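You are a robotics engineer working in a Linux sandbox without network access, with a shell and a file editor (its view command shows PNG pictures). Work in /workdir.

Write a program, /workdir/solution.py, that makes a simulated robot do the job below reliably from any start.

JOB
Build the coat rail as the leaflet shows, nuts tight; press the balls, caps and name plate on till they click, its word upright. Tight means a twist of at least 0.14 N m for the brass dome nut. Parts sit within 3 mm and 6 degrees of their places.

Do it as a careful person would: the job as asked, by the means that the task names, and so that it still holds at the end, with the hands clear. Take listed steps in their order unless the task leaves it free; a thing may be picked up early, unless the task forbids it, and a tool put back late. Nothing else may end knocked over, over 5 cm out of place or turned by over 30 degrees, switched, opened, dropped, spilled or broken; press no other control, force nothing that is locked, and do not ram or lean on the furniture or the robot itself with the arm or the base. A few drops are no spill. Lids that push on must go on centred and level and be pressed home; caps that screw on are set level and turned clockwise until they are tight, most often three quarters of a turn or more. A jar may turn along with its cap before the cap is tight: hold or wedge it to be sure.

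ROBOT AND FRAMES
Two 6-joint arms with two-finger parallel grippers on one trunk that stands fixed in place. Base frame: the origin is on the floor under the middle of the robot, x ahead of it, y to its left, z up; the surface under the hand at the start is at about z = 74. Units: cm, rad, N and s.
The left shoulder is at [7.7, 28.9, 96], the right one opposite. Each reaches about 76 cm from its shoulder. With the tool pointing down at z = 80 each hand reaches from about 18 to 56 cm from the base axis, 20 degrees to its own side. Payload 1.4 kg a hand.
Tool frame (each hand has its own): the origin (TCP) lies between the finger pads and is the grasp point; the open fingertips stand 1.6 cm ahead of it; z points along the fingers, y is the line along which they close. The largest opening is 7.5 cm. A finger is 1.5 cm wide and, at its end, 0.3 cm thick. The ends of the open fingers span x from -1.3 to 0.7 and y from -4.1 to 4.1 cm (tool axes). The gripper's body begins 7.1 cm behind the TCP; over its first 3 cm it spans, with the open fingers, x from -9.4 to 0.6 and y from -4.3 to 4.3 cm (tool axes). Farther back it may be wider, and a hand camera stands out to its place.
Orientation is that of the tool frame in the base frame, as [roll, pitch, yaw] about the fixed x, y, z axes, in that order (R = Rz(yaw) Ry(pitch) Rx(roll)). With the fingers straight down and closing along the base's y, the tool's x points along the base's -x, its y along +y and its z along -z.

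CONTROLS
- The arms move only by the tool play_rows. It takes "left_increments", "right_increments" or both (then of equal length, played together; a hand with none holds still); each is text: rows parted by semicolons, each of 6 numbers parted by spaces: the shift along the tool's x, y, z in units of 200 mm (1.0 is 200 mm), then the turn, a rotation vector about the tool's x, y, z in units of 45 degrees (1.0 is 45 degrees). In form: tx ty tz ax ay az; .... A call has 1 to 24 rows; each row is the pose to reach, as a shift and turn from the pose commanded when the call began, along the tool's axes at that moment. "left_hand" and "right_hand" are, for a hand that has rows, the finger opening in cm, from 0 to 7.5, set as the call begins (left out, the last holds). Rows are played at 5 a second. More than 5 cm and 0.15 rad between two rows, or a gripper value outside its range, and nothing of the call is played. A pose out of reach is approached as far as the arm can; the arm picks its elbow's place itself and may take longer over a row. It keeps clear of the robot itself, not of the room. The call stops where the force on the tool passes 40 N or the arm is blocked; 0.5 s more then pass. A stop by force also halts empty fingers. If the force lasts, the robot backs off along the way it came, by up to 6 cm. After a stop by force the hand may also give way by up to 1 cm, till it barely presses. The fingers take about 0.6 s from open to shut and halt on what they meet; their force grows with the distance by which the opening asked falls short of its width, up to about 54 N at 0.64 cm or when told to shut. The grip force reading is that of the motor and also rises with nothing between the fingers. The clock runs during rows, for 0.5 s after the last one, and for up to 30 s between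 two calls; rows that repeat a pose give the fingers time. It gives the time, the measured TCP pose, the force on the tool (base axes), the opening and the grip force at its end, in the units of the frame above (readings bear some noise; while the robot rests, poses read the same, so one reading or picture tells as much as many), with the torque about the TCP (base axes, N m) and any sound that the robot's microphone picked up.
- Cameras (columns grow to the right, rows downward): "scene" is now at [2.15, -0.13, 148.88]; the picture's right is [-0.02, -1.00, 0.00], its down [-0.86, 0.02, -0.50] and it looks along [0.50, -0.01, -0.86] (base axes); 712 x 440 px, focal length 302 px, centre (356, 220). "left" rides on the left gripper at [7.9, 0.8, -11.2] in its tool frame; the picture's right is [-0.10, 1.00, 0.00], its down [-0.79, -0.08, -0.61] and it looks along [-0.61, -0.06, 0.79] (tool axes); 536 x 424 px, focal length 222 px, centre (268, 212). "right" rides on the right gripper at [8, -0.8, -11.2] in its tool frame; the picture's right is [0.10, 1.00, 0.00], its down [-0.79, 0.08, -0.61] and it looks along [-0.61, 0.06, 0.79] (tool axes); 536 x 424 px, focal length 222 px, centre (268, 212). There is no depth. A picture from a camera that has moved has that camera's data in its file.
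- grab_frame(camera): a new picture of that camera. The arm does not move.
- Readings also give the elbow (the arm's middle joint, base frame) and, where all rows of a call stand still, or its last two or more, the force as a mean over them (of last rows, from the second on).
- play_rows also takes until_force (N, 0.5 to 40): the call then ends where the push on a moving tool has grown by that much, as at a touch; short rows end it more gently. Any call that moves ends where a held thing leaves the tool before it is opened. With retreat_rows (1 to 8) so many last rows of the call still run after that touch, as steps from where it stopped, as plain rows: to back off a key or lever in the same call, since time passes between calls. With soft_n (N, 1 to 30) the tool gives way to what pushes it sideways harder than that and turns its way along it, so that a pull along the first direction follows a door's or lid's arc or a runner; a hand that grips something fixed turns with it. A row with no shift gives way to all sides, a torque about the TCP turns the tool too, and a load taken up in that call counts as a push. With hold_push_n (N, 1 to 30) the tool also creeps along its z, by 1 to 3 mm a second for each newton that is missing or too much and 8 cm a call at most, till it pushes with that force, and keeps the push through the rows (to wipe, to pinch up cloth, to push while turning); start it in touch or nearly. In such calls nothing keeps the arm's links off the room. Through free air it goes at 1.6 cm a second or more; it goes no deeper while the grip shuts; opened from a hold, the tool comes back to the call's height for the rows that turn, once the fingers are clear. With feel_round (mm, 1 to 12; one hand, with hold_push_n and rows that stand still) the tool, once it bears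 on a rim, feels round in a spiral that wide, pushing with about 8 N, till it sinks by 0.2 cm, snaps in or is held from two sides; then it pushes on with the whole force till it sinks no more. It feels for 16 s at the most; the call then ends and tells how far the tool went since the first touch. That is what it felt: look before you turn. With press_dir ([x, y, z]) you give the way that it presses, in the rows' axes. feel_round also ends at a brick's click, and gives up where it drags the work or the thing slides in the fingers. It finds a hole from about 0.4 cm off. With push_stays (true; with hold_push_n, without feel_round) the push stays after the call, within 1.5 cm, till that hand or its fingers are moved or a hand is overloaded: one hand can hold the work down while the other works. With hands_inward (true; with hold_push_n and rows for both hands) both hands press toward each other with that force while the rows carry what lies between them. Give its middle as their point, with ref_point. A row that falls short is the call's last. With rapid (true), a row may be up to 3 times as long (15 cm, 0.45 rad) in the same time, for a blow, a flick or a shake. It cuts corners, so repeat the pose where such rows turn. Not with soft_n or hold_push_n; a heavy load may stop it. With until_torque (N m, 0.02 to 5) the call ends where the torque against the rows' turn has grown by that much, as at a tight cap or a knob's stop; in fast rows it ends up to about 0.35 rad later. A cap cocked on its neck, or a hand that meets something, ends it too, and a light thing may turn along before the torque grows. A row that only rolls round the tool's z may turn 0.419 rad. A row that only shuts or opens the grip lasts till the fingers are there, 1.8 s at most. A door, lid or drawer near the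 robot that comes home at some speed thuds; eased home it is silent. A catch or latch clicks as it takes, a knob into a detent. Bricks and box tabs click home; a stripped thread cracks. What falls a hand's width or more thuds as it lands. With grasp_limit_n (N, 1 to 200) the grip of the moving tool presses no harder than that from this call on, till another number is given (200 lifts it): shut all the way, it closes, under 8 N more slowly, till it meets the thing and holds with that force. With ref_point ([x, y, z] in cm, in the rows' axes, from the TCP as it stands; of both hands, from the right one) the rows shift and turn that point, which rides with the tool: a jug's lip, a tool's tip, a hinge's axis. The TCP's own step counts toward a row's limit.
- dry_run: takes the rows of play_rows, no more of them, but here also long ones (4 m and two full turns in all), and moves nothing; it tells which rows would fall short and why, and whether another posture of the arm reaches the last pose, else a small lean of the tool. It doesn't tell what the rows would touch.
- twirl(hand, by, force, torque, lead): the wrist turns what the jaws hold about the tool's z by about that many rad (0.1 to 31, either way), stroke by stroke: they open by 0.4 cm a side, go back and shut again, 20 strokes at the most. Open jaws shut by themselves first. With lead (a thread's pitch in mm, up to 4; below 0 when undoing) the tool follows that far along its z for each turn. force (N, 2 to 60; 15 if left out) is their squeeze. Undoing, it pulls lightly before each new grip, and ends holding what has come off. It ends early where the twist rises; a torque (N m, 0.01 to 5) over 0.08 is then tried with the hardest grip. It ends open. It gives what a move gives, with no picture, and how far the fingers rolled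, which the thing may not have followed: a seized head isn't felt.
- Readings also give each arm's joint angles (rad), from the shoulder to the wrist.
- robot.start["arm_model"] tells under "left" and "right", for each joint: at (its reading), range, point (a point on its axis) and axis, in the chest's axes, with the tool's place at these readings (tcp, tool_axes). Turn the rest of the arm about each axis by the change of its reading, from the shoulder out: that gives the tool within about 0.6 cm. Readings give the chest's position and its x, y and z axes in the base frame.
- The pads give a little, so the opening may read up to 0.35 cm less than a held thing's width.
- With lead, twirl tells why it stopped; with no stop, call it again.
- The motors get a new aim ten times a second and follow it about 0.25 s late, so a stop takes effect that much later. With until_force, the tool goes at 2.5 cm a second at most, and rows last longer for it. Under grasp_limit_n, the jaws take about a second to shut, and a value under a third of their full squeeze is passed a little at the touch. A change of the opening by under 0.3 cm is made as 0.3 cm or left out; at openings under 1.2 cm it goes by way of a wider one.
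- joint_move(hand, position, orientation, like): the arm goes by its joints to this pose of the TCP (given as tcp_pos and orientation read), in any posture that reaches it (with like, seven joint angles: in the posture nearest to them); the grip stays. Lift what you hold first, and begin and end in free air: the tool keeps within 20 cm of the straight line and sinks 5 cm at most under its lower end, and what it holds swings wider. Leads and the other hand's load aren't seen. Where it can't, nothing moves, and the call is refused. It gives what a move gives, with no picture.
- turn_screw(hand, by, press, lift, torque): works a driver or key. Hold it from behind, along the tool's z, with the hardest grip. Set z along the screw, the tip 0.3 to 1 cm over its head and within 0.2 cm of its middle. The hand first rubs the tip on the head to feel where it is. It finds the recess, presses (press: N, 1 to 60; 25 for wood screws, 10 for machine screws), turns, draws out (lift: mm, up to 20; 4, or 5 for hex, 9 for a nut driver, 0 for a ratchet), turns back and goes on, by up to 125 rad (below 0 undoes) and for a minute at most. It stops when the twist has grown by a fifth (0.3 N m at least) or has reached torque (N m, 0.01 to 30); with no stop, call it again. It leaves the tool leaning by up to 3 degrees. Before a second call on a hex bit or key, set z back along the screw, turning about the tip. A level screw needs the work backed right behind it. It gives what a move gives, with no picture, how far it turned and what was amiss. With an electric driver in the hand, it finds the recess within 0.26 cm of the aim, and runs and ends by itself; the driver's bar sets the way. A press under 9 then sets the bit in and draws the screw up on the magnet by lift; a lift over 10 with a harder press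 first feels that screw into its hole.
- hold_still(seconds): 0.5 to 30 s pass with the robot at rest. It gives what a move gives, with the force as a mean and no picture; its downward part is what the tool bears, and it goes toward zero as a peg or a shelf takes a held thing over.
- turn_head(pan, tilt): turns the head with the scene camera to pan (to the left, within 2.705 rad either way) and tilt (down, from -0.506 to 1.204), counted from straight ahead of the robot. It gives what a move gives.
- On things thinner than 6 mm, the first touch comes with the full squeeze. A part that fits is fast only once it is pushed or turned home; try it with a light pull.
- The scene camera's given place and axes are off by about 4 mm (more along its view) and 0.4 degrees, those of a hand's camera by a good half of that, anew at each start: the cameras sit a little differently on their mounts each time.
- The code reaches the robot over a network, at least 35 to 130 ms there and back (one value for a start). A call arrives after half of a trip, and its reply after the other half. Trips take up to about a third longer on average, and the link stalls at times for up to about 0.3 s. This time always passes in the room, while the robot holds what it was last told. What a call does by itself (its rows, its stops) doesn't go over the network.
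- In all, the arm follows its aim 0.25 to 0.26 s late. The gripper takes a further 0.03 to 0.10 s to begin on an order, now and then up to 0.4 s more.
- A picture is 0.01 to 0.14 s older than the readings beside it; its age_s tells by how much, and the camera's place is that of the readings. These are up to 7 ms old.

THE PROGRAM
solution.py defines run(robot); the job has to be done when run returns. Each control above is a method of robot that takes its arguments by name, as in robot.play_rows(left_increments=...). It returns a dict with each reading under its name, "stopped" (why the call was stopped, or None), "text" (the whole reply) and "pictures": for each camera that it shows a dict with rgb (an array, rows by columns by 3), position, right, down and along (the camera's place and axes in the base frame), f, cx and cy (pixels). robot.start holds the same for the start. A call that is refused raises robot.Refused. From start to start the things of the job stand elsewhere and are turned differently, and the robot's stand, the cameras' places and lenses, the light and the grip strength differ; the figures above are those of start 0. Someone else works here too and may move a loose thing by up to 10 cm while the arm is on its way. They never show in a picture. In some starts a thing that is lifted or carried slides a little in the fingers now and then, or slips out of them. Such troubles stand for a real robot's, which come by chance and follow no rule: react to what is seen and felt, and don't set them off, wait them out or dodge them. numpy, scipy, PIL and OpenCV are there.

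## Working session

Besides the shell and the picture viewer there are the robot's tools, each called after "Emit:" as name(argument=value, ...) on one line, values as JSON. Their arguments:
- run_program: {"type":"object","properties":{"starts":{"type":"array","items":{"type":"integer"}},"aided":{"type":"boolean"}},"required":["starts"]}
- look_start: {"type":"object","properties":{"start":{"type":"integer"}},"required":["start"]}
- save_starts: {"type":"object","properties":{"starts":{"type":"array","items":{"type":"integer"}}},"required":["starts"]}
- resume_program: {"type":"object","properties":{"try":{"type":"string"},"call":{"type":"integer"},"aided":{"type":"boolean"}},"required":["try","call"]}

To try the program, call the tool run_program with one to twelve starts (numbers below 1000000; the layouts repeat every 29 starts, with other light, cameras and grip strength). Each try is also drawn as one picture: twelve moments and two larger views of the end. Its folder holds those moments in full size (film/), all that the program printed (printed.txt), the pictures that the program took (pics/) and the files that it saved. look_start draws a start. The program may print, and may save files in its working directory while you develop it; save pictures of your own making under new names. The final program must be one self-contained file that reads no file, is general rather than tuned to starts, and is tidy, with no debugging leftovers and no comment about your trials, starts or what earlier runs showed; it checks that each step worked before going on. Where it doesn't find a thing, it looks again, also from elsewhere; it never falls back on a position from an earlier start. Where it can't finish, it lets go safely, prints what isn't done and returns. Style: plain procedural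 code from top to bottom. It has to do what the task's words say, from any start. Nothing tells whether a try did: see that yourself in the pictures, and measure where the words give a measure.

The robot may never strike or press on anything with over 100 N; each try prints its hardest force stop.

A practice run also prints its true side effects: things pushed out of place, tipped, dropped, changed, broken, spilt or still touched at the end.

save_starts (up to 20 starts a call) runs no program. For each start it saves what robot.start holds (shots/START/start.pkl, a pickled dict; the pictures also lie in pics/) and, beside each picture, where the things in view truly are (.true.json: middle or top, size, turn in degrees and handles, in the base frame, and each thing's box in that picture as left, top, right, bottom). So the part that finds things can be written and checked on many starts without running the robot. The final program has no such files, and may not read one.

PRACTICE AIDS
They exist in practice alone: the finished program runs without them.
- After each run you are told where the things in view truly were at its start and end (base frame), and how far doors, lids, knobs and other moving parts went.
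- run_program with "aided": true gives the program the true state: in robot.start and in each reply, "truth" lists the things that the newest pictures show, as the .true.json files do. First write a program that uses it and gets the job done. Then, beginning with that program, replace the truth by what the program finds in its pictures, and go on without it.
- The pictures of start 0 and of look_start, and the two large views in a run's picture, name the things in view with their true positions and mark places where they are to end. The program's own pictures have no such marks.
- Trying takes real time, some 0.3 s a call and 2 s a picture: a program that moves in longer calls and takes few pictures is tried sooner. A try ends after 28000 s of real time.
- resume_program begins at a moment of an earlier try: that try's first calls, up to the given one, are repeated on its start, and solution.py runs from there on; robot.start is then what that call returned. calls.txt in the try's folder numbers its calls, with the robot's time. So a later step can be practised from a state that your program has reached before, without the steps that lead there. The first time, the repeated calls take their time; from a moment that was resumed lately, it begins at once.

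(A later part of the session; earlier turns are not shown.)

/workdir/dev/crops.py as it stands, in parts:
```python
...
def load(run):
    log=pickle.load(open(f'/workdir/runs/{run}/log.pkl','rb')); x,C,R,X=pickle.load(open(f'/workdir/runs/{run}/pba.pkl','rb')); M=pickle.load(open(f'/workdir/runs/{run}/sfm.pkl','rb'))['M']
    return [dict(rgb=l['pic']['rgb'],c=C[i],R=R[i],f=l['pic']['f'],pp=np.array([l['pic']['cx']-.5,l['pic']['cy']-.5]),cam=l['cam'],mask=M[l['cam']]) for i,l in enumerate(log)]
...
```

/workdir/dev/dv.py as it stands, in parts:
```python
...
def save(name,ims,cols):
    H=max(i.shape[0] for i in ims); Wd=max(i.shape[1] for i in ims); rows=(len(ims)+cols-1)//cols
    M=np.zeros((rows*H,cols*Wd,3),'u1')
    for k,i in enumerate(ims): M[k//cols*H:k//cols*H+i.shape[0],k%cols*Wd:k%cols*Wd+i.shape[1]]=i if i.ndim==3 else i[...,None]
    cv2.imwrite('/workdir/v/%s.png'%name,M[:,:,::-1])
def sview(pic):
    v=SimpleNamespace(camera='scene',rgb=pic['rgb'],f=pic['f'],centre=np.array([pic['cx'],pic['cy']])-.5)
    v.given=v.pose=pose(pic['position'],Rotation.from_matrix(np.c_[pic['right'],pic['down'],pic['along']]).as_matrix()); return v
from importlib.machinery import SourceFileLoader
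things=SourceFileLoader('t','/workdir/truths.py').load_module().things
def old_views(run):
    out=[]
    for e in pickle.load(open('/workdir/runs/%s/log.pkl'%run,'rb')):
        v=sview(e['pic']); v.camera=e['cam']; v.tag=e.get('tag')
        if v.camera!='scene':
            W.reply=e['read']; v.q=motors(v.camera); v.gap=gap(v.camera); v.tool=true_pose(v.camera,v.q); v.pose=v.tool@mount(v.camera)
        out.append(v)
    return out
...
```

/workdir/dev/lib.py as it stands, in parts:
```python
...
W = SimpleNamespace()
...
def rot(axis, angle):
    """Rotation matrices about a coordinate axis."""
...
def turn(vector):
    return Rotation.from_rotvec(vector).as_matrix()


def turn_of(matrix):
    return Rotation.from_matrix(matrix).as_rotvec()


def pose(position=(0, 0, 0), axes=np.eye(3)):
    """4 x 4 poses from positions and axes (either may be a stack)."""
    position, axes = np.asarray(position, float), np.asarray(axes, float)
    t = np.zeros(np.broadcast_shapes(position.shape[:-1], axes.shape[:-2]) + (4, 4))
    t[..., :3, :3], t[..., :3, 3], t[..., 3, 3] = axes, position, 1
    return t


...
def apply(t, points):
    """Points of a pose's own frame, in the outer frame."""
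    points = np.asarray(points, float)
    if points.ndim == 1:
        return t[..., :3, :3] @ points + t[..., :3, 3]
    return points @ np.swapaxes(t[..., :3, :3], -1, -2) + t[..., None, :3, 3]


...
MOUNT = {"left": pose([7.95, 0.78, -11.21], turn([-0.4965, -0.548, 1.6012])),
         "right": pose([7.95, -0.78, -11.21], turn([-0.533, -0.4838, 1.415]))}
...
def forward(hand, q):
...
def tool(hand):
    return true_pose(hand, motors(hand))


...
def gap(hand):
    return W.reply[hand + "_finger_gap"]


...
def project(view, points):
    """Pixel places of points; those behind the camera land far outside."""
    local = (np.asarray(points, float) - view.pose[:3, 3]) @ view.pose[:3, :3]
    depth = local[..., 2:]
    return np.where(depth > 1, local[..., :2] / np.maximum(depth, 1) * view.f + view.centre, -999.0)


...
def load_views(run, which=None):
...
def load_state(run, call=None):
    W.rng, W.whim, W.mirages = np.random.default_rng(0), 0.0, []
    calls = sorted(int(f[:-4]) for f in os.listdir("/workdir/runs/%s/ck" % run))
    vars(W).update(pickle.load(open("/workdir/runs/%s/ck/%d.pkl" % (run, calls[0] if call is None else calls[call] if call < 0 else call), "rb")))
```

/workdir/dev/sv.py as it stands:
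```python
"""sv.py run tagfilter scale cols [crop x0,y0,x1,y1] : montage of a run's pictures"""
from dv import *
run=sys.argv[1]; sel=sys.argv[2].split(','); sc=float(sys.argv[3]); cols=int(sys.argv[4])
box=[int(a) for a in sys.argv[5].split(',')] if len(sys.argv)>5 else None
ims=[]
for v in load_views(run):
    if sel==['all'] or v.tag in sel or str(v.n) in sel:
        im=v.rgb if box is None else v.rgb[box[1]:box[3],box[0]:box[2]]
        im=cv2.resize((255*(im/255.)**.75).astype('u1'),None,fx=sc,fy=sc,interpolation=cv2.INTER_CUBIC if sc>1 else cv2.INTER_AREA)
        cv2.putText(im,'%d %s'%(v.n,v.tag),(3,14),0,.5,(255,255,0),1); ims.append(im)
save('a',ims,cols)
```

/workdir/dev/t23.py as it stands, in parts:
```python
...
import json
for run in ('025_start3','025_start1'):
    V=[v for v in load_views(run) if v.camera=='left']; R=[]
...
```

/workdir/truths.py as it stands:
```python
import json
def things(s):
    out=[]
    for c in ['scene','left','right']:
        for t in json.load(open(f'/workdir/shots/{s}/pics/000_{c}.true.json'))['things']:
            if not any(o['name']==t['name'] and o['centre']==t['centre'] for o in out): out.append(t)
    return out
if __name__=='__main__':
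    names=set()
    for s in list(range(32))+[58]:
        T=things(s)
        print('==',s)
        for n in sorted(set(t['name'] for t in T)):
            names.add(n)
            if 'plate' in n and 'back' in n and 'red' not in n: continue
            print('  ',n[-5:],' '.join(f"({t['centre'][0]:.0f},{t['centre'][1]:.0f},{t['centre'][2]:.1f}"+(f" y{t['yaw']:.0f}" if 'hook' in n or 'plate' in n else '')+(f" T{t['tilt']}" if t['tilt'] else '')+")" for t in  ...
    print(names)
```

```bash
cd /workdir/dev; export OMP_NUM_THREADS=1 OPENBLAS_NUM_THREADS=1; cat > t24.py <<'E'
from dv import *
import json
for run in ('025_start3','025_start1'):
    V=[v for v in load_views(run) if v.camera=='left']; G=[];T=[]
    for v in V:
        j=json.load(open(v.file[:-4]+'.json'))
        G.append(pose(j['position'],Rotation.from_matrix(np.c_[j['right'],j['down'],j['along']]).as_matrix())); T.append(forward('left',v.q))
    G=np.array(G);T=np.array(T)
    def res(x):
        P=pose(x[6:9],turn(x[9:12]))@T@MOUNT['left']@pose(x[:3],turn(x[3:6]))
        return np.c_[(G-P)[:,:3,3],10*turn_of(G[:,:3,:3]@np.swapaxes(P[:,:3,:3],1,2))]
    r=least_squares(lambda x:res(x).ravel(),np.zeros(12),loss='soft_l1',f_scale=.02)
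    R=res(r.x); print(run,r.x,R.std(0),np.abs(R).max(0))
    for v,a in zip(V,R):
        if np.abs(a).max()>.05: print(v.n,v.tag,a)
E
python t24.py
```

```text
025_start3 [-0.003 -0.009  0.006  0.001  0.001 -0.    -0.176  0.083  0.001 -0.     0.     0.   ] [0.02  0.019 0.021 0.007 0.008 0.009] [0.106 0.07  0.09  0.025 0.05  0.041]
11  [ 0.106  0.029  0.09   0.019 -0.05   0.011]
64 hover [-0.012 -0.004 -0.074 -0.025 -0.011 -0.034]
78 side [ 0.006 -0.07  -0.051 -0.012  0.005  0.036]
119 lifted [ 0.013  0.005  0.067 -0.008  0.008 -0.002]
145 examine [ 0.051 -0.001 -0.031  0.02  -0.026 -0.007]
156 check [-0.055 -0.005 -0.034  0.003  0.014 -0.004]
025_start1 [-0.    -0.009  0.012  0.001  0.001  0.     0.011  0.145 -0.007 -0.    -0.    -0.   ] [0.021 0.02  0.019 0.007 0.006 0.007] [0.07  0.061 0.054 0.018 0.018 0.021]
42 hover [-0.013 -0.024 -0.054 -0.005  0.008  0.003]
108 hover [ 0.033  0.061  0.    -0.001 -0.005  0.002]
109 hover [-0.012  0.001 -0.053 -0.008 -0.005  0.002]
120 lifted [ 0.038  0.053  0.045 -0.005 -0.018  0.009]
124 hover [-0.07  -0.009 -0.047 -0.004  0.009 -0.012]
136 check [ 0.067 -0.03   0.025  0.01  -0.008  0.002]
```

```bash
cd /workdir/runs; grep -n "CHECKPOINT hover\|CHECKPOINT done" 025_start*/log.txt | cut -c1-110; echo; awk '/CHECKPOINT hover cap 0/{f=1} f{print} /CHECKPOINT done cap 0/{exit}' 025_start1/log.txt | cut -c1-250 | head -30;  awk '/CHECKPOINT hover ball 0/{f=1} f{print} /CHECKPOINT done ball 0/{exit}' 025_start1/log.txt | cut -c1-250 | head -40
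```

```text
025_start0/log.txt:35:[127 191] CHECKPOINT hover cap 0 call 127 cpu 20 real 202
025_start0/log.txt:48:[147 226] CHECKPOINT done cap 0 call 147 cpu 21 real 256
025_start0/log.txt:75:[187 278] CHECKPOINT hover name 0 call 187 cpu 25 real 322
025_start0/log.txt:115:[246 363] CHECKPOINT hover name 0 call 246 cpu 31 real 443
025_start0/log.txt:130:[268 401] CHECKPOINT done name 0 call 268 cpu 31 real 505
025_start0/log.txt:174:[357 534] CHECKPOINT hover cap 1 call 357 cpu 39 real 656
025_start0/log.txt:187:[377 568] CHECKPOINT done cap 1 call 377 cpu 39 real 719
025_start0/log.txt:194:[396 613] CHECKPOINT done plate 0 call 396 cpu 47 real 760
025_start0/log.txt:255:[495 755] CHECKPOINT hover hook 0 call 495 cpu 55 real 919
025_start0/log.txt:269:[515 778] CHECKPOINT done hook 0 call 515 cpu 56 real 944
025_start1/log.txt:24:[98 152] CHECKPOINT hover plate 0 call 98 cpu 21 real 180
025_start1/log.txt:39:[118 175] CHECKPOINT done plate 0 call 118 cpu 21 real 211
025_start1/log.txt:72:[170 245] CHECKPOINT hover hook 0 call 170 cpu 25 real 296
025_start1/log.txt:85:[188 263] CHECKPOINT done hook 0 call 188 cpu 25 real 320
025_start1/log.txt:105:[219 312] CHECKPOINT hover nut 0 call 219 cpu 30 real 385
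025_start1/log.txt:138:[279 460] CHECKPOINT done nut 0 call 279 cpu 31 real 665
025_start1/log.txt:190:[369 599] CHECKPOINT done ball 0 call 369 cpu 41 real 828
025_start1/log.txt:218:[419 674] CHECKPOINT hover cap 0 call 419 cpu 45 real 919
025_start1/log.txt:231:[439 707] CHECKPOINT done cap 0 call 439 cpu 45 real 980
025_start2/log.txt:24:[99 154] CHECKPOINT hover plate 0 call 99 cpu 20 real 184
025_start2/log.txt:38:[118 172] CHECKPOINT done plate 0 call 118 cpu 20 real 212
025_start2/log.txt:58:[148 215] CHECKPOINT hover hook 0 call 148 cpu 23 real 269
025_start2/log.txt:70:[165 235] CHECKPOINT done hook 0 call 165 cpu 23 real 292
025_start2/log.txt:79:[185 283] CHECKPOINT done nut 0 call 185 cpu 31 real 342
025_start2/log.txt:117:[255 413] CHECKPOINT done ball 0 call 255 cpu 44 real 490
025_start2/log.txt:137:[296 483] CHECKPOINT hover cap 0 call 296 cpu 49 real 566
025_start2/log.txt:148:[314 516] CHECKPOINT done cap 0 call 314 cpu 49 real 623
025_start3/log.txt:60:[172 268] CHECKPOINT hover cap 0 call 172 cpu 26 real 296
025_start3/log.txt:73:[192 305] CHECKPOINT done cap 0 call 192 cpu 27 real 354
025_start3/log.txt:100:[230 356] CHECKPOINT hover name 0 call 230 cpu 32 real 420
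025_start3/log.txt:113:[250 393] CHECKPOINT done name 0 call 250 cpu 33 real 474
025_start3/log.txt:155:[349 562] CHECKPOINT done cap 1 call 349 cpu 44 real 651
025_start3/log.txt:183:[387 610] CHECKPOINT hover plate 0 call 387 cpu 49 real 720
025_start3/log.txt:216:[439 676] CHECKPOINT hover plate 0 call 439 cpu 54 real 816
025_start3/log.txt:231:[459 698] CHECKPOINT done plate 0 call 459 cpu 54 real 847
025_start3/log.txt:237:[466 719] CHECKPOINT done hook 0 call 466 cpu 57 real 866
025_start4/log.txt:24:[98 145] CHECKPOINT hover plate 0 call 98 cpu 20 real 170
025_start4/log.txt:39:[118 166] CHECKPOINT done plate 0 call 118 cpu 20 real 197
025_start4/log.txt:59:[150 209] CHECKPOINT hover hook 0 call 150 cpu 23 real 255
025_start4/log.txt:72:[168 227] CHECKPOINT done hook 0 call 168 cpu 23 real 276
025_start4/log.txt:92:[198 277] CHECKPOINT hover nut 0 call 198 cpu 27 real 346
025_start4/log.txt:125:[257 422] CHECKPOINT done nut 0 call 257 cpu 27 real 632
025_start4/log.txt:159:[314 518] CHECKPOINT hover ball 0 call 314 cpu 36 real 742
025_start4/log.txt:172:[328 537] CHECKPOINT done ball 0 call 328 cpu 36 real 771
025_start4/log.txt:191:[359 586] CHECKPOINT hover cap 0 call 359 cpu 40 real 834
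025_start4/log.txt:204:[379 626] CHECKPOINT done cap 0 call 379 cpu 40 real 913

[419 674] CHECKPOINT hover cap 0 call 419 cpu 45 real 919
[420 674]    lower 0.200 [-0.044 -0.006  0.614] [0.7 0.1 0.1]
[421 675]    lower 0.400 [-0.038 -0.054  0.345] [-0.7 -0.7 -0.3]
[422 676]    lower 0.600 [-0.067 -0.113  0.157] [ 0.3  0.1 -0.2]
[423 677]    lower 0.800 [-0.082 -0.106 -0.011] [0.7 0.3 0.5]
[424 678]    lower 1.000 [-0.007 -0.17  -0.148] [-2.6  0.2  4.5]
[425 678]    held [-0.016 -0.01  -0.113] [-0.001 -0.022  0.   ] [0.261] 1.980
[426 678]    >> play_rows {'hold_push_n': 30, 'feel_round': 4, 'press_dir': [np.float64(0.795422426027388), np.float64(-0.030721740119271212), np.float64(0.6052762500352616)]} ['the left tool went since the first touch: [-0.23, 0.08, -0.44]', 'heard:
[426 691]    felt [ 0.232 -0.287 -0.322] F [-3.2  1.   1.9] T [-0.01 -0.05 -0.03] gap 1.980
[427 691]    held [0.    0.013 0.042] [ 0.003  0.    -0.   ] [0.253] 1.980
[429 693]    pull [-0.142  0.175  0.169] [ 4.9  1.6 -5.3]
[439 707]    rail [-0.004  0.024  0.038] 0.004 [0.223 0.214 0.292] [ 1.372 -2.368 -0.999]
[439 707] check cap 0 [ 0.044 -0.065 -0.035] [ 0.001 -0.013 -0.   ] [0.307 0.437 0.268]
[439 707] CHECKPOINT done cap 0 call 439 cpu 45 real 980
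```

```bash
cd /workdir/runs; grep -h ">> play_rows {'hold_push" 025_start*/log.txt | sed -e "s/'press_dir.*}//" | cut -c1-330; echo; sed -n 126,172p 025_start4/log.txt | cut -c1-200 | sed -e "s/'press_dir.*}//"
```

```text
[134 195]    >> play_rows {'hold_push_n': 30, 'feel_round': 4,  ['the left tool went since the first touch: [-0.01, 0.02, -0.01]']
[194 282]    >> play_rows {'hold_push_n': 30, 'feel_round': 4,  ['the left tool went since the first touch: [0.04, 0.05, 0.04]']
[254 368]    >> play_rows {'hold_push_n': 30, 'feel_round': 4,  ['the left tool went since the first touch: [0.01, 0.03, 0.02]']
[364 538]    >> play_rows {'hold_push_n': 30, 'feel_round': 4,  ['the right tool went since the first touch: [0.02, 0.03, -0.01]']
[426 678]    >> play_rows {'hold_push_n': 30, 'feel_round': 4,  ['the left tool went since the first touch: [-0.23, 0.08, -0.44]', 'heard: snap', 'stopped in row 3 (left hand): it sank and bears again, or is held from two sides; the commanded pose is now the measured one']
[301 486]    >> play_rows {'hold_push_n': 30, 'feel_round': 4,  ['the left tool went since the first touch: [-0.21, -0.11, -0.38]']
[178 272]    >> play_rows {'hold_push_n': 30, 'feel_round': 4,  ['the left tool went since the first touch: [-0.04, 0.0, -0.02]']
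[237 360]    >> play_rows {'hold_push_n': 30, 'feel_round': 4,  ['the left tool went since the first touch: [0.01, 0.01, -0.01]']
[318 520]    >> play_rows {'hold_push_n': 30, 'feel_round': 4,  ['the left tool went since the first touch: [1.03, 0.29, -6.04]', 'stopped in row 3 (left hand): it sank and bears again, or is held from two sides; the commanded pose is now the measured one']
[366 590]    >> play_rows {'hold_push_n': 30, 'feel_round': 4,  ['the left tool went since the first touch: [0.0, 0.02, -0.04]']

[266 442] examine left ball [43.808 13.355 75.   ] -> [43.387 13.265 75.272] tilt 0 yaw -0 [0.506 0.37  0.487]
[266 442]       truth [43.5, 13.0, 75.0] err [-0.11  0.27  0.27] yaw 17.000 tilt 0
[266 442] plan left direct 0.013 3.700 yaw -0 pitch 10 [2.2]
[268 446]    over [ 0.004 -0.09   0.05 ] 0.534
[270 448]    down [-0.033 -0.011  0.103] [-1.9 -0.6  0.2]
[271 449]    shut 2.050 2.200
[273 451]    held [ 0.034 -0.002 -0.156] [0.    0.001 0.   ] [0.27] 2.050
[275 454]    held [ 0.013 -0.005 -0.156] [ 0.  0. -0.] [0.093] 2.050
[275 454] TROUBLE the ball has slipped
[276 456]    put [32.   1.5 74. ] tilt 0 0.000 -1.000 0.000
[279 462]    lower 0.200 [0.023 0.102 0.263] [-0.2  1.7  2.3]
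[280 463]    lower 0.400 [-0.018  0.107  0.216] [-1.9  0.9  6.8]
[280 463]    landed [-0.008  0.098  0.217] [-0.5  0.8  6.3]
[292 492] examine left ball [65.944  4.867 75.   ] -> [65.336  4.808 75.313] tilt 0 yaw -0 [0.47  0.561 0.436]
[292 492]       truth [65.5, 4.5, 75.0] err [-0.16  0.31  0.31] yaw 158.000 tilt 0
[292 492] plan left direct 0.317 3.700 yaw -20 pitch 40 [2.2]
[294 496]    over [ 0.011 -0.132  0.153] 0.428
[296 498]    down [ 0.064 -0.003  0.086] [-4.1  2.9  0.8]
[297 499]    shut 2.090 2.200
[299 501]    held [ 0.018 -0.021 -0.248] [-0.     0.001 -0.   ] [0.236] 2.090
[301 504]    held [ 0.065 -0.05  -0.479] [-0.001 -0.001 -0.   ] [0.204] 2.090
[303 507]    held [ 0.06   0.042 -0.472] [ 0.001 -0.002 -0.   ] [0.285] 2.090
[305 510]    held [ 0.299  0.002 -0.371] [ 0.    -0.005  0.   ] [0.4] 2.090
[305 510]    rail [ 0.218  0.067 -0.145] -0.001 [0.439 0.331 0.507] [-0.398 -1.602  2.237]
[305 510]    tip [-2.332 14.555  6.076] [-0.022  0.001 -0.011] [0.202 0.199 0.055]
[308 515]    held [ 0.024 -0.011 -0.372] [-0.  0. -0.] [0.19] 2.090
[308 515]    hover [-0.227  0.052  2.271] [ 0.002 -0.013 -0.023] 0.335 yaw -0 pitch 40
[310 516]    held [ 0.024 -0.014 -0.377] [-0.001  0.    -0.   ] [0.201] 2.090
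[310 516]    hover [-0.051  0.08   1.611] [ 0.016 -0.074 -0.028] 0.336 yaw -0 pitch 40
[312 517]    held [ 0.023 -0.013 -0.365] [-0.001  0.    -0.   ] [0.221] 2.090
[312 517]    hover [-0.001 -0.011  1.35 ] [ 0.008 -0.05  -0.025] 0.354 yaw -0 pitch 40
[314 518]    held [ 0.017 -0.021 -0.42 ] [-0.001  0.    -0.   ] [0.153] 2.090
[314 518]    hover [0.03  0.009 1.024] [ 0.003 -0.013 -0.024] 0.349 yaw -0 pitch 40
[314 518] CHECKPOINT hover ball 0 call 314 cpu 36 real 742
[315 519]    lower 0.200 [ 0.189 -0.018  0.794] [-2.1  0.7  0.4]
[316 520]    lower 0.400 [0.248 0.03  0.772] [-1.3 -0.7  4.4]
[317 520]    held [ 0.014 -0.015 -0.393] [-0.001  0.    -0.   ] [0.191] 2.090
[318 520]    >> play_rows {'hold_push_n': 30, 'feel_round': 4,  ['the left tool went sinc
[318 525]    felt [ 1.603  0.156 -5.153] F [-1.2 -0.8  0.8] T [ 0.02 -0.05 -0.01] gap 2.090
[319 525]    held [ 0.005 -0.006 -0.247] [ 0.  0. -0.] [0.068] 2.090
[319 525] TROUBLE the ball has slipped
[320 526]    put [44. 60. 74.] tilt 0 0.000 -1.000 0.000
[323 532]    lower 0.200 [-0.242 -0.009  0.085] [-0.3 -0.3  0.3]
[324 533]    lower 0.400 [-0.241 -0.046 -0.194] [-0.7 -1.6  0.3]
[325 534]    lower 0.600 [-0.135  0.046 -0.247] [-0.9 -1.1  2.1]
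[325 534]    landed [-0.121  0.047 -0.243] [-1.  -0.5  1.2]
[328 537] CHECKPOINT done ball 0 call 328 cpu 36 real 771
```

```bash
cd /workdir/dev; export OMP_NUM_THREADS=1 OPENBLAS_NUM_THREADS=1; cat ../runs/025_start4/printed.txt | tail -20 | cut -c1-300; python sv.py 025_start4 hover,touch,pressed,check 1 5 140,60,400,260; python - <<'E'
from dv import *
V=load_views('025_start4'); print([(v.n,v.tag) for v in V if v.n>60])
E
```

```text
[(61, 'check'), (62, 'check'), (63, 'check'), (64, 'check'), (65, 'examine'), (66, 'examine'), (67, 'examine'), (68, 'over'), (69, 'lifted'), (70, 'side'), (71, 'side'), (72, 'side'), (73, 'hover'), (74, 'hover'), (75, 'hover'), (76, 'hover'), (77, 'check'), (78, 'check'), (79, 'check'), (80, 'check'), (81, 'examine'), (82, 'examine'), (83, 'examine'), (84, 'over'), (85, 'lifted'), (86, 'side'), (87, 'side'), (88, 'examine'), (89, 'examine'), (90, 'examine'), (91, 'over'), (92, 'lifted'), (93, 'side'), (94, 'side'), (95, 'side'), (96, 'hover'), (97, 'hover'), (98, 'hover'), (99, 'hover'), (100, 'touch'), (101, 'pressed'), (102, 'pressed'), (103, 'examine'), (104, 'examine'), (105, 'examine'), (106, 'over'), (107, 'lifted'), (108, 'side'), (109, 'side'), (110, 'side'), (111, 'hover'), (112, 'hover'), (113, 'hover'), (114, 'hover'), (115, 'touch'), (116, 'pressed'), (117, 'check'), (118, 'check'), (119, 'check')]
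```

```bash
cd /workdir/dev; export OMP_NUM_THREADS=1 OPENBLAS_NUM_THREADS=1; python sv.py 025_start4 92,93,94,95,96,97,98,99,100 2 3 140,80,400,280
```

```text
(no output)
```

View /workdir/v/a.png

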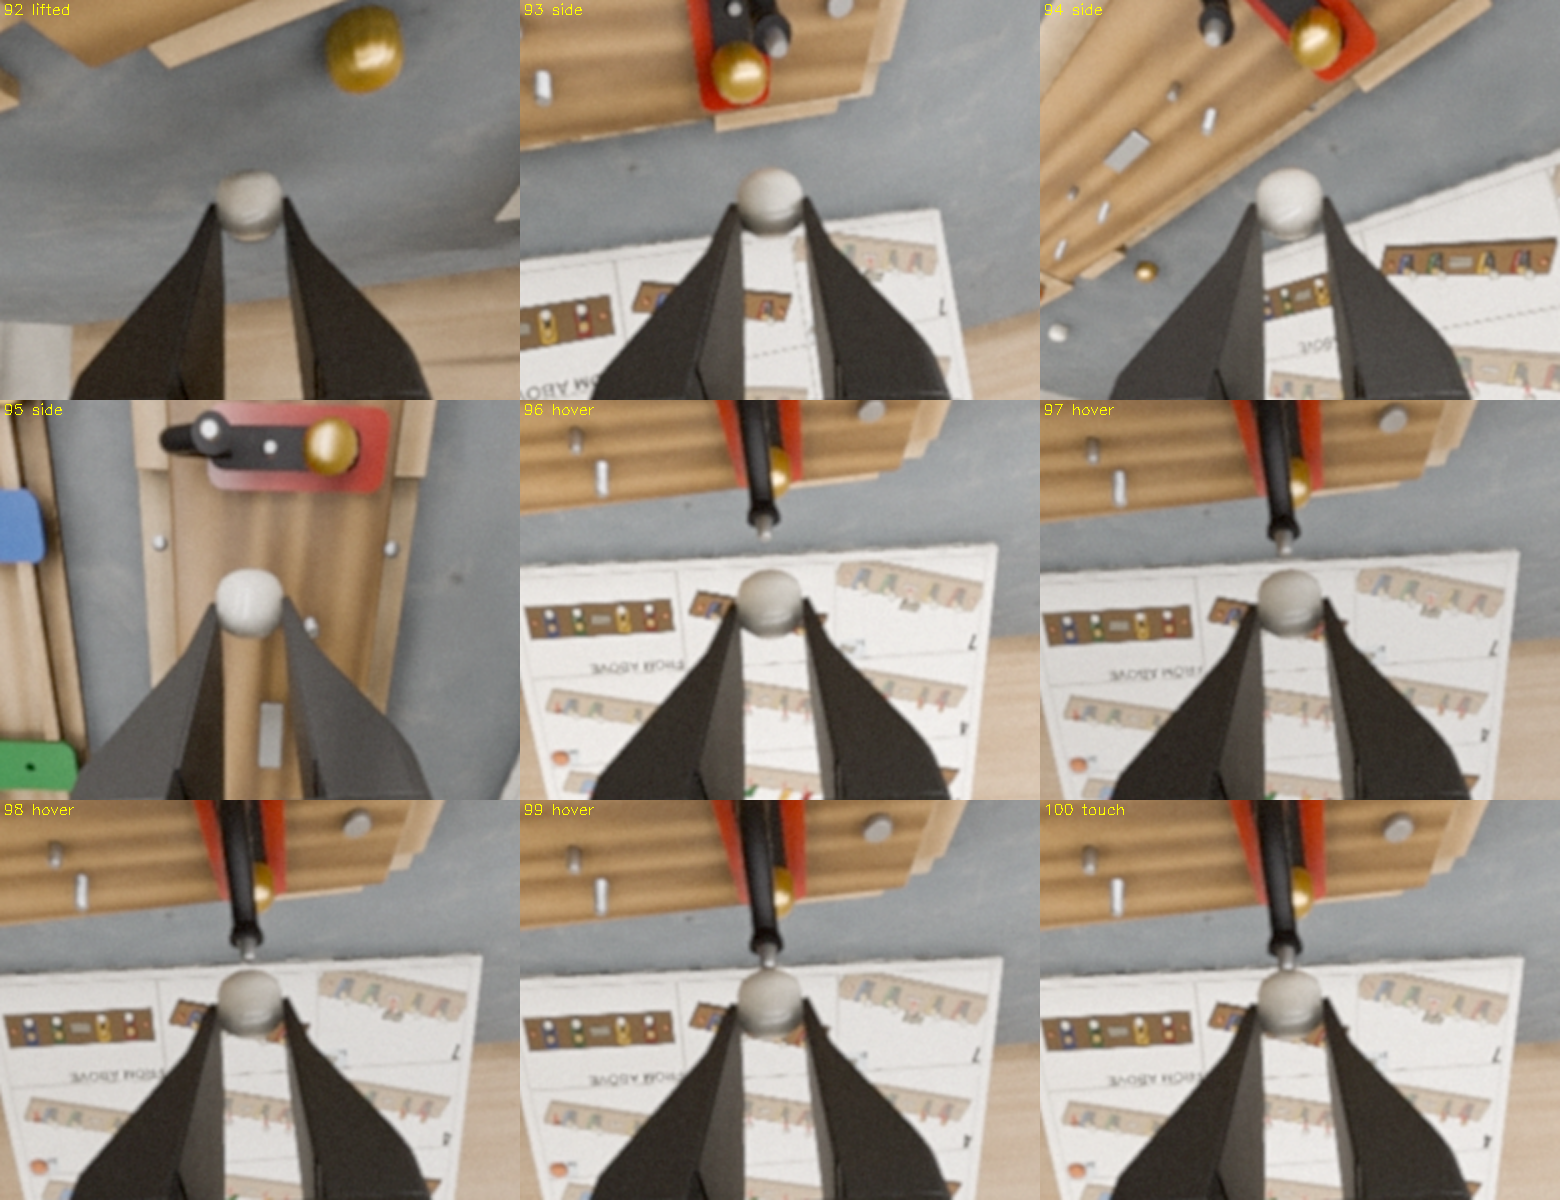

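```bash
cd /workdir/dev; export OMP_NUM_THREADS=1 OPENBLAS_NUM_THREADS=1; python - <<'E'
from dv import *
for run in ('009_start0','007_start0'):
    try:
        L=pickle.load(open('/workdir/runs/%s/log.pkl'%run,'rb'))
        print(run,[(i,e['cam'][0],e.get('tag')) for i,e in enumerate(L)])
    except Exception as e: print(e)
E
python - <<'E'
import sys; sys.path.insert(0,'/workdir/dev')
from dv import *
for s in range(29):
    T=things(s)
    r=[t for t in T if 'rail' in t['name']]
    print(s,[(t['name'][:10],t['centre'],t['yaw']) for t in r][:1], round(np.hypot(r[0]['centre'][0]-6,30-abs(r[0]['centre'][1]))) if r else '')
E
```

```text
[Errno 2] No such file or directory: '/workdir/runs/009_start0/log.pkl'
007_start0 [(0, 'l', 'hook'), (1, 'l', 'hook'), (2, 'l', 'hook'), (3, 'l', 'hook'), (4, 'l', 'hook'), (5, 'l', 'rail'), (6, 'l', 'rail'), (7, 'l', 'rail'), (8, 'l', 'rail'), (9, 'l', 'rail'), (10, 'r', 'cap'), (11, 'r', 'cap'), (12, 'r', 'bg'), (13, 'r', 'grip'), (14, 'r', 'grip'), (15, 'r', 'grip'), (16, 'r', 'grip'), (17, 'r', 'grip'), (18, 'r', 'grip'), (19, 'r', 'grip'), (20, 'r', 'grip'), (21, 'r', 'grip'), (22, 'r', 'grip'), (23, 'r', 'grip'), (24, 'r', 'grip'), (25, 'r', 'grip'), (26, 'r', 'grip'), (27, 'r', 'grip'), (28, 'r', 'grip'), (29, 'r', 'grip'), (30, 'r', 'grip'), (31, 'r', 'grip')]
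0 [] 
1 [] 
2 [] 
3 [] 
4 [] 
5 [] 
6 [] 
7 [] 
8 [] 
9 [] 
10 [] 
11 [] 
12 [] 
13 [] 
14 [] 
15 [] 
16 [] 
17 [] 
18 [] 
19 [] 
20 [] 
21 [] 
22 [] 
23 [] 
24 [] 
25 [] 
26 [] 
27 [] 
28 [] 
```

```bash
cd /workdir/dev; export OMP_NUM_THREADS=1 OPENBLAS_NUM_THREADS=1; python - <<'E'
from dv import *
L=pickle.load(open('/workdir/runs/007_start0/log.pkl','rb'))
ims=[(255*(L[i]['pic']['rgb']/255.)**.55).astype('u1')[0:300,60:480] for i in range(13,32,1)][:12]
save('a',ims,4)
print([ (t['name'],t['centre']) for t in things(0)][:40:3])
E
```

```text
[('red back plate', [40.7, 13.0, 75.7]), ('swan neck hook', [66.1, 22.2, 77.3]), ('blue back plate', [40.7, 19.9, 75.7]), ('white ball', [55.3, -29.9, 75.9]), ('brass dome nut', [64.5, -8.5, 74.9]), ('white ball', [67.4, -16.5, 75.0])]
```

View /workdir/v/a.png

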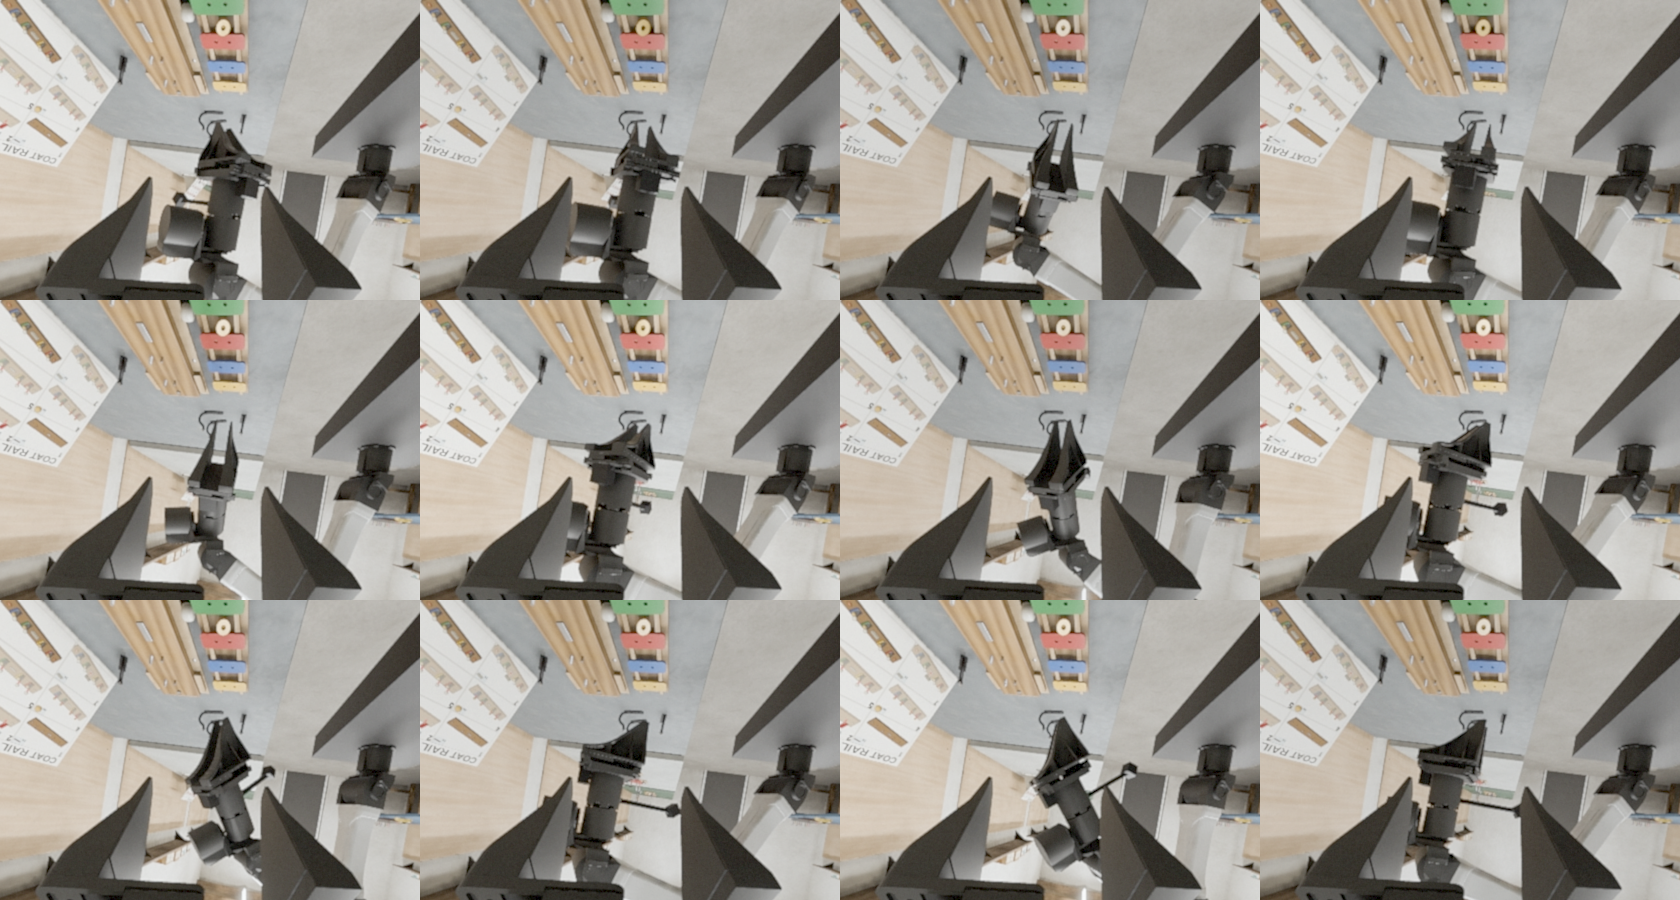

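```bash
cd /workdir/dev; export OMP_NUM_THREADS=1 OPENBLAS_NUM_THREADS=1; python - <<'E'
from dv import *
L=pickle.load(open('/workdir/runs/007_start0/log.pkl','rb'))
ims=[cv2.resize((255*np.clip(L[i]['pic']['rgb']/140.,0,1)**.6).astype('u1')[105:215,225:345],None,fx=3.4,fy=3.4,interpolation=cv2.INTER_CUBIC) for i in (13,14,15,17,18,19,22,25,26,27,28,29)]
save('a',ims,4)
import json
print([ (t['name']) for t in things(0)])
E
```

```text
['red back plate', 'swan neck hook', 'yellow back plate', 'swan neck hook', 'green back plate', 'swan neck hook', 'blue back plate', 'swan neck hook', 'brass dome nut', 'white ball', 'brass dome nut', 'white ball', 'brass dome nut', 'white ball', 'brass dome nut', 'white ball']
```

View /workdir/v/a.png

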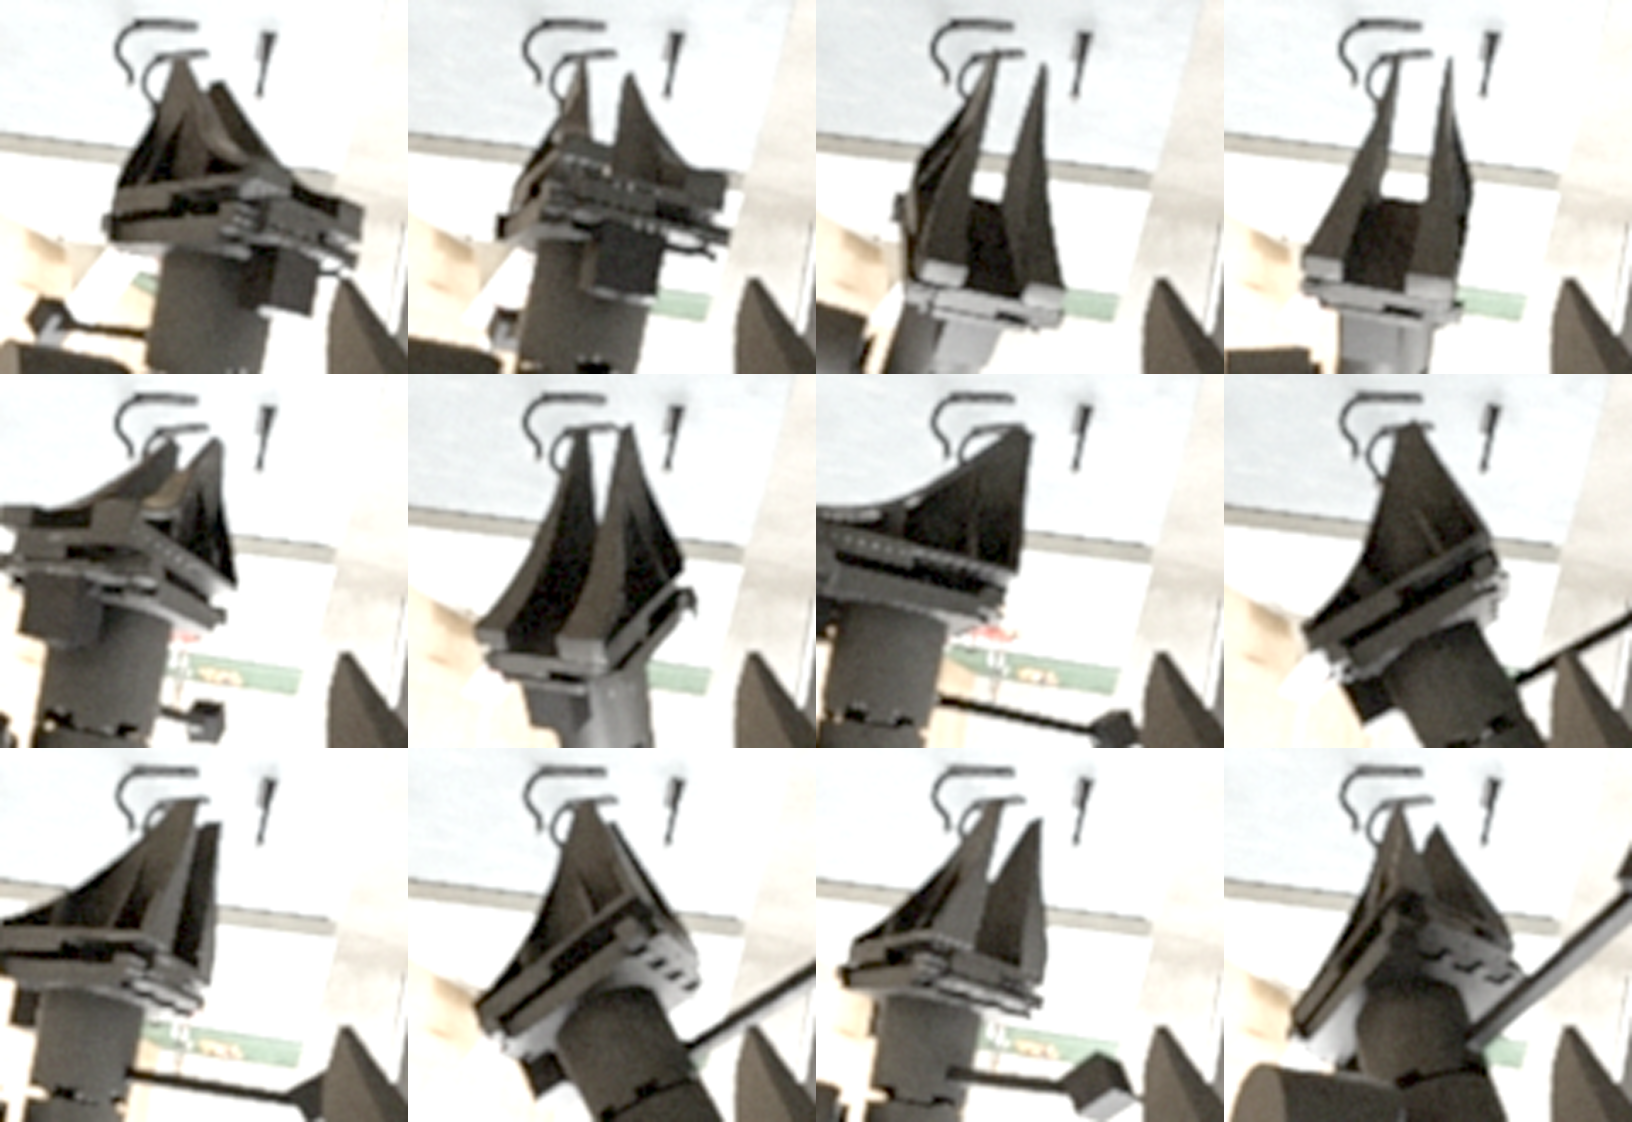

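```bash
cd /workdir/dev; export OMP_NUM_THREADS=1 OPENBLAS_NUM_THREADS=1; cat > t25.py <<'E'
from dv import *
L=pickle.load(open('/workdir/runs/007_start0/log.pkl','rb'))
load_state('023_start0')
V=old_views('007_start0')
F=np.array([[1.6, -0.9, 0.2,.2], [1.2, -1.3, 0.27,.27], [0, -2.2, 0.5,.5], [-1.2, -3.2, 0.9,.8], [-2.6, -4.5, 1.5,1.1],
                   [-3.8, -6.0, 2.2,1.4], [-4.8, -8.0, 2.8,1.7], [-5.5, -9.4, 3.3,1.8], [-7.0, -9.4, 3.3,1.8]])
ims=[]
for i in (14,15,17,19,27,28):
    v=V[i]; W.reply=L[i]['read']; T=tool('left'); g=gap('left'); s=5
    im=cv2.resize((255*np.clip(v.rgb/140.,0,1)**.6).astype('u1')[105:215,225:335],None,fx=s,fy=s,interpolation=cv2.INTER_CUBIC)
    for side in (1,-1):
        for P,c in ((np.c_[0*F[:,0]+.7,side*(g/2+F[:,2]),F[:,0]],(255,0,0)),(np.c_[F[:,1],side*(g/2+F[:,3]),F[:,0]],(0,255,0)),(np.c_[F[:,1],side*(g/2+0*F[:,3]),F[:,0]],(0,255,255)),(np.c_[0*F[:,0]+.7,side*(g/2+0*F[:,3]),F[:,0]],(255,255,0))):
            px=(project(v,apply(T,P))-[225,105]+.5)*s
            cv2.polylines(im,[px.astype(np.int32)],False,c,1)
    ims.append(im); print(g)
save('a',ims,3)
E
python t25.py
```

```text
2.22
2.22
2.22
2.22
2.22
2.22
```

View /workdir/v/a.png

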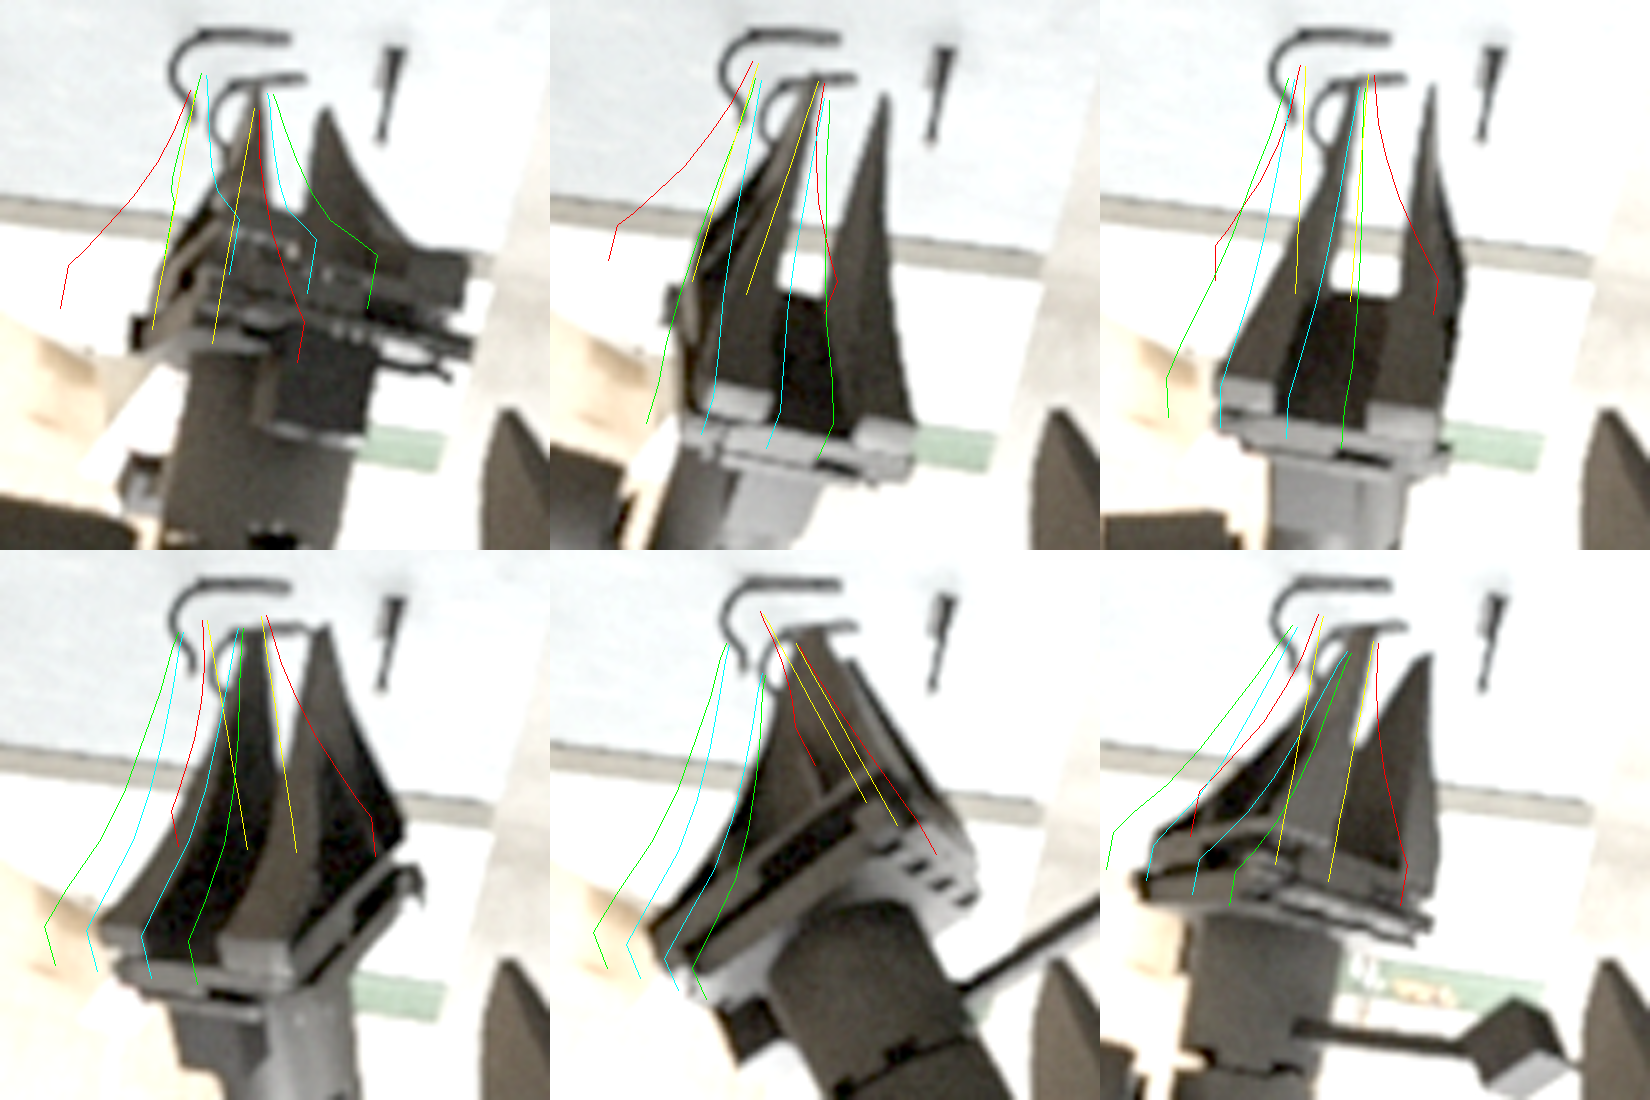

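```bash
cd /workdir/dev; export OMP_NUM_THREADS=1 OPENBLAS_NUM_THREADS=1; cat ../truths.py | head -30; cat > t26.py <<'E'
from dv import *
for s in range(29):
    T=things(s); out=[]
    P=[t for t in T if 'back' in t['name']]
    for t in T:
        c=np.array(t['centre']); k=t['name'].split()[-1]
        if k in('nut','ball'):
            d=''
            for p in P:
                l=rot(2,-np.radians(p['yaw']))@(c-p['centre'])
                if abs(l[0])<3 and abs(l[1])<5.2: d+=' %s(%.1f,%.1f,%.1f)'%(p['name'][0],l[1],l[0],l[2])
            if c[2]>75.35 or d or t['tilt']>5: out.append('%s z%.1f t%d%s'%(k[0],c[2],t['tilt'],d))
        if k=='plate' and t['tilt']>2: out.append('%s t%d'%(t['name'][:3],t['tilt']))
    print(s,len(T),'; '.join(out))
E
python t26.py
```

```text
import json
def things(s):
    out=[]
    for c in ['scene','left','right']:
        for t in json.load(open(f'/workdir/shots/{s}/pics/000_{c}.true.json'))['things']:
            if not any(o['name']==t['name'] and o['centre']==t['centre'] for o in out): out.append(t)
    return out
if __name__=='__main__':
    names=set()
    for s in list(range(32))+[58]:
        T=things(s)
        print('==',s)
        for n in sorted(set(t['name'] for t in T)):
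            names.add(n)
            if 'plate' in n and 'back' in n and 'red' not in n: continue
            print('  ',n[-5:],' '.join(f"({t['centre'][0]:.0f},{t['centre'][1]:.0f},{t['centre'][2]:.1f}"+(f" y{t['yaw']:.0f}" if 'hook' in n or 'plate' in n else '')+(f" T{t['tilt']}" if t['tilt'] else '')+")" for t in T if t['name']==n))
    print(names)
0 16 n z75.1 t20; b z75.9 t0; b z75.1 t90 g(5.2,-2.3,-0.6); n z75.6 t147
1 16 
2 16 b z75.1 t145; b z76.0 t100; n z75.7 t0
3 16 n z75.7 t0
4 16 
5 16 n z76.1 t30; n z74.8 t180
6 16 b z75.2 t41; n z75.1 t20
7 16 n z75.7 t0; b z76.0 t145; n z75.4 t0 r(0.5,2.9,-0.3)
8 16 n z75.7 t0; n z74.8 t180
9 16 n z75.7 t0; b z75.9 t0
10 16 n z75.7 t0; b z75.1 t90; b z75.9 t0; b z75.2 t157; b z76.9 t0 g(2.3,0.1,1.2)
11 16 n z75.8 t0; n z74.8 t180; b z75.1 t90
12 16 b z75.9 t0; b z75.9 t0
13 16 n z75.1 t20; n z75.3 t34; b z75.9 t0
14 16 n z75.1 t90; b z75.1 t90
15 16 n z75.7 t0; n z76.7 t0 r(-0.0,1.5,1.0); b z75.1 t145
16 16 n z76.7 t0 g(0.4,-1.2,1.0); n z75.7 t0
17 16 n z75.7 t0; b z76.6 t7 g(2.3,2.8,0.9)
18 16 b z75.9 t0; n z75.7 t0; b z75.9 t0; n z75.1 t90
19 16 n z75.1 t19; b z75.9 t0; n z75.7 t0
20 16 
21 16 n z75.0 t138; b z76.0 t90
22 16 b z75.0 t180; n z76.1 t29
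23 16 n z74.8 t180; n z76.3 t6; n z75.7 t0
24 16 b z76.9 t0 r(3.6,1.5,1.2); n z76.6 t20 r(-2.1,2.2,0.9)
25 16 n z76.7 t0 r(2.4,0.5,1.0); n z74.8 t180
26 16 n z75.7 t0; n z76.1 t25
27 16 n z76.1 t28; b z75.9 t0; n z75.2 t31
28 16 n z75.7 t0; b z75.1 t90
```

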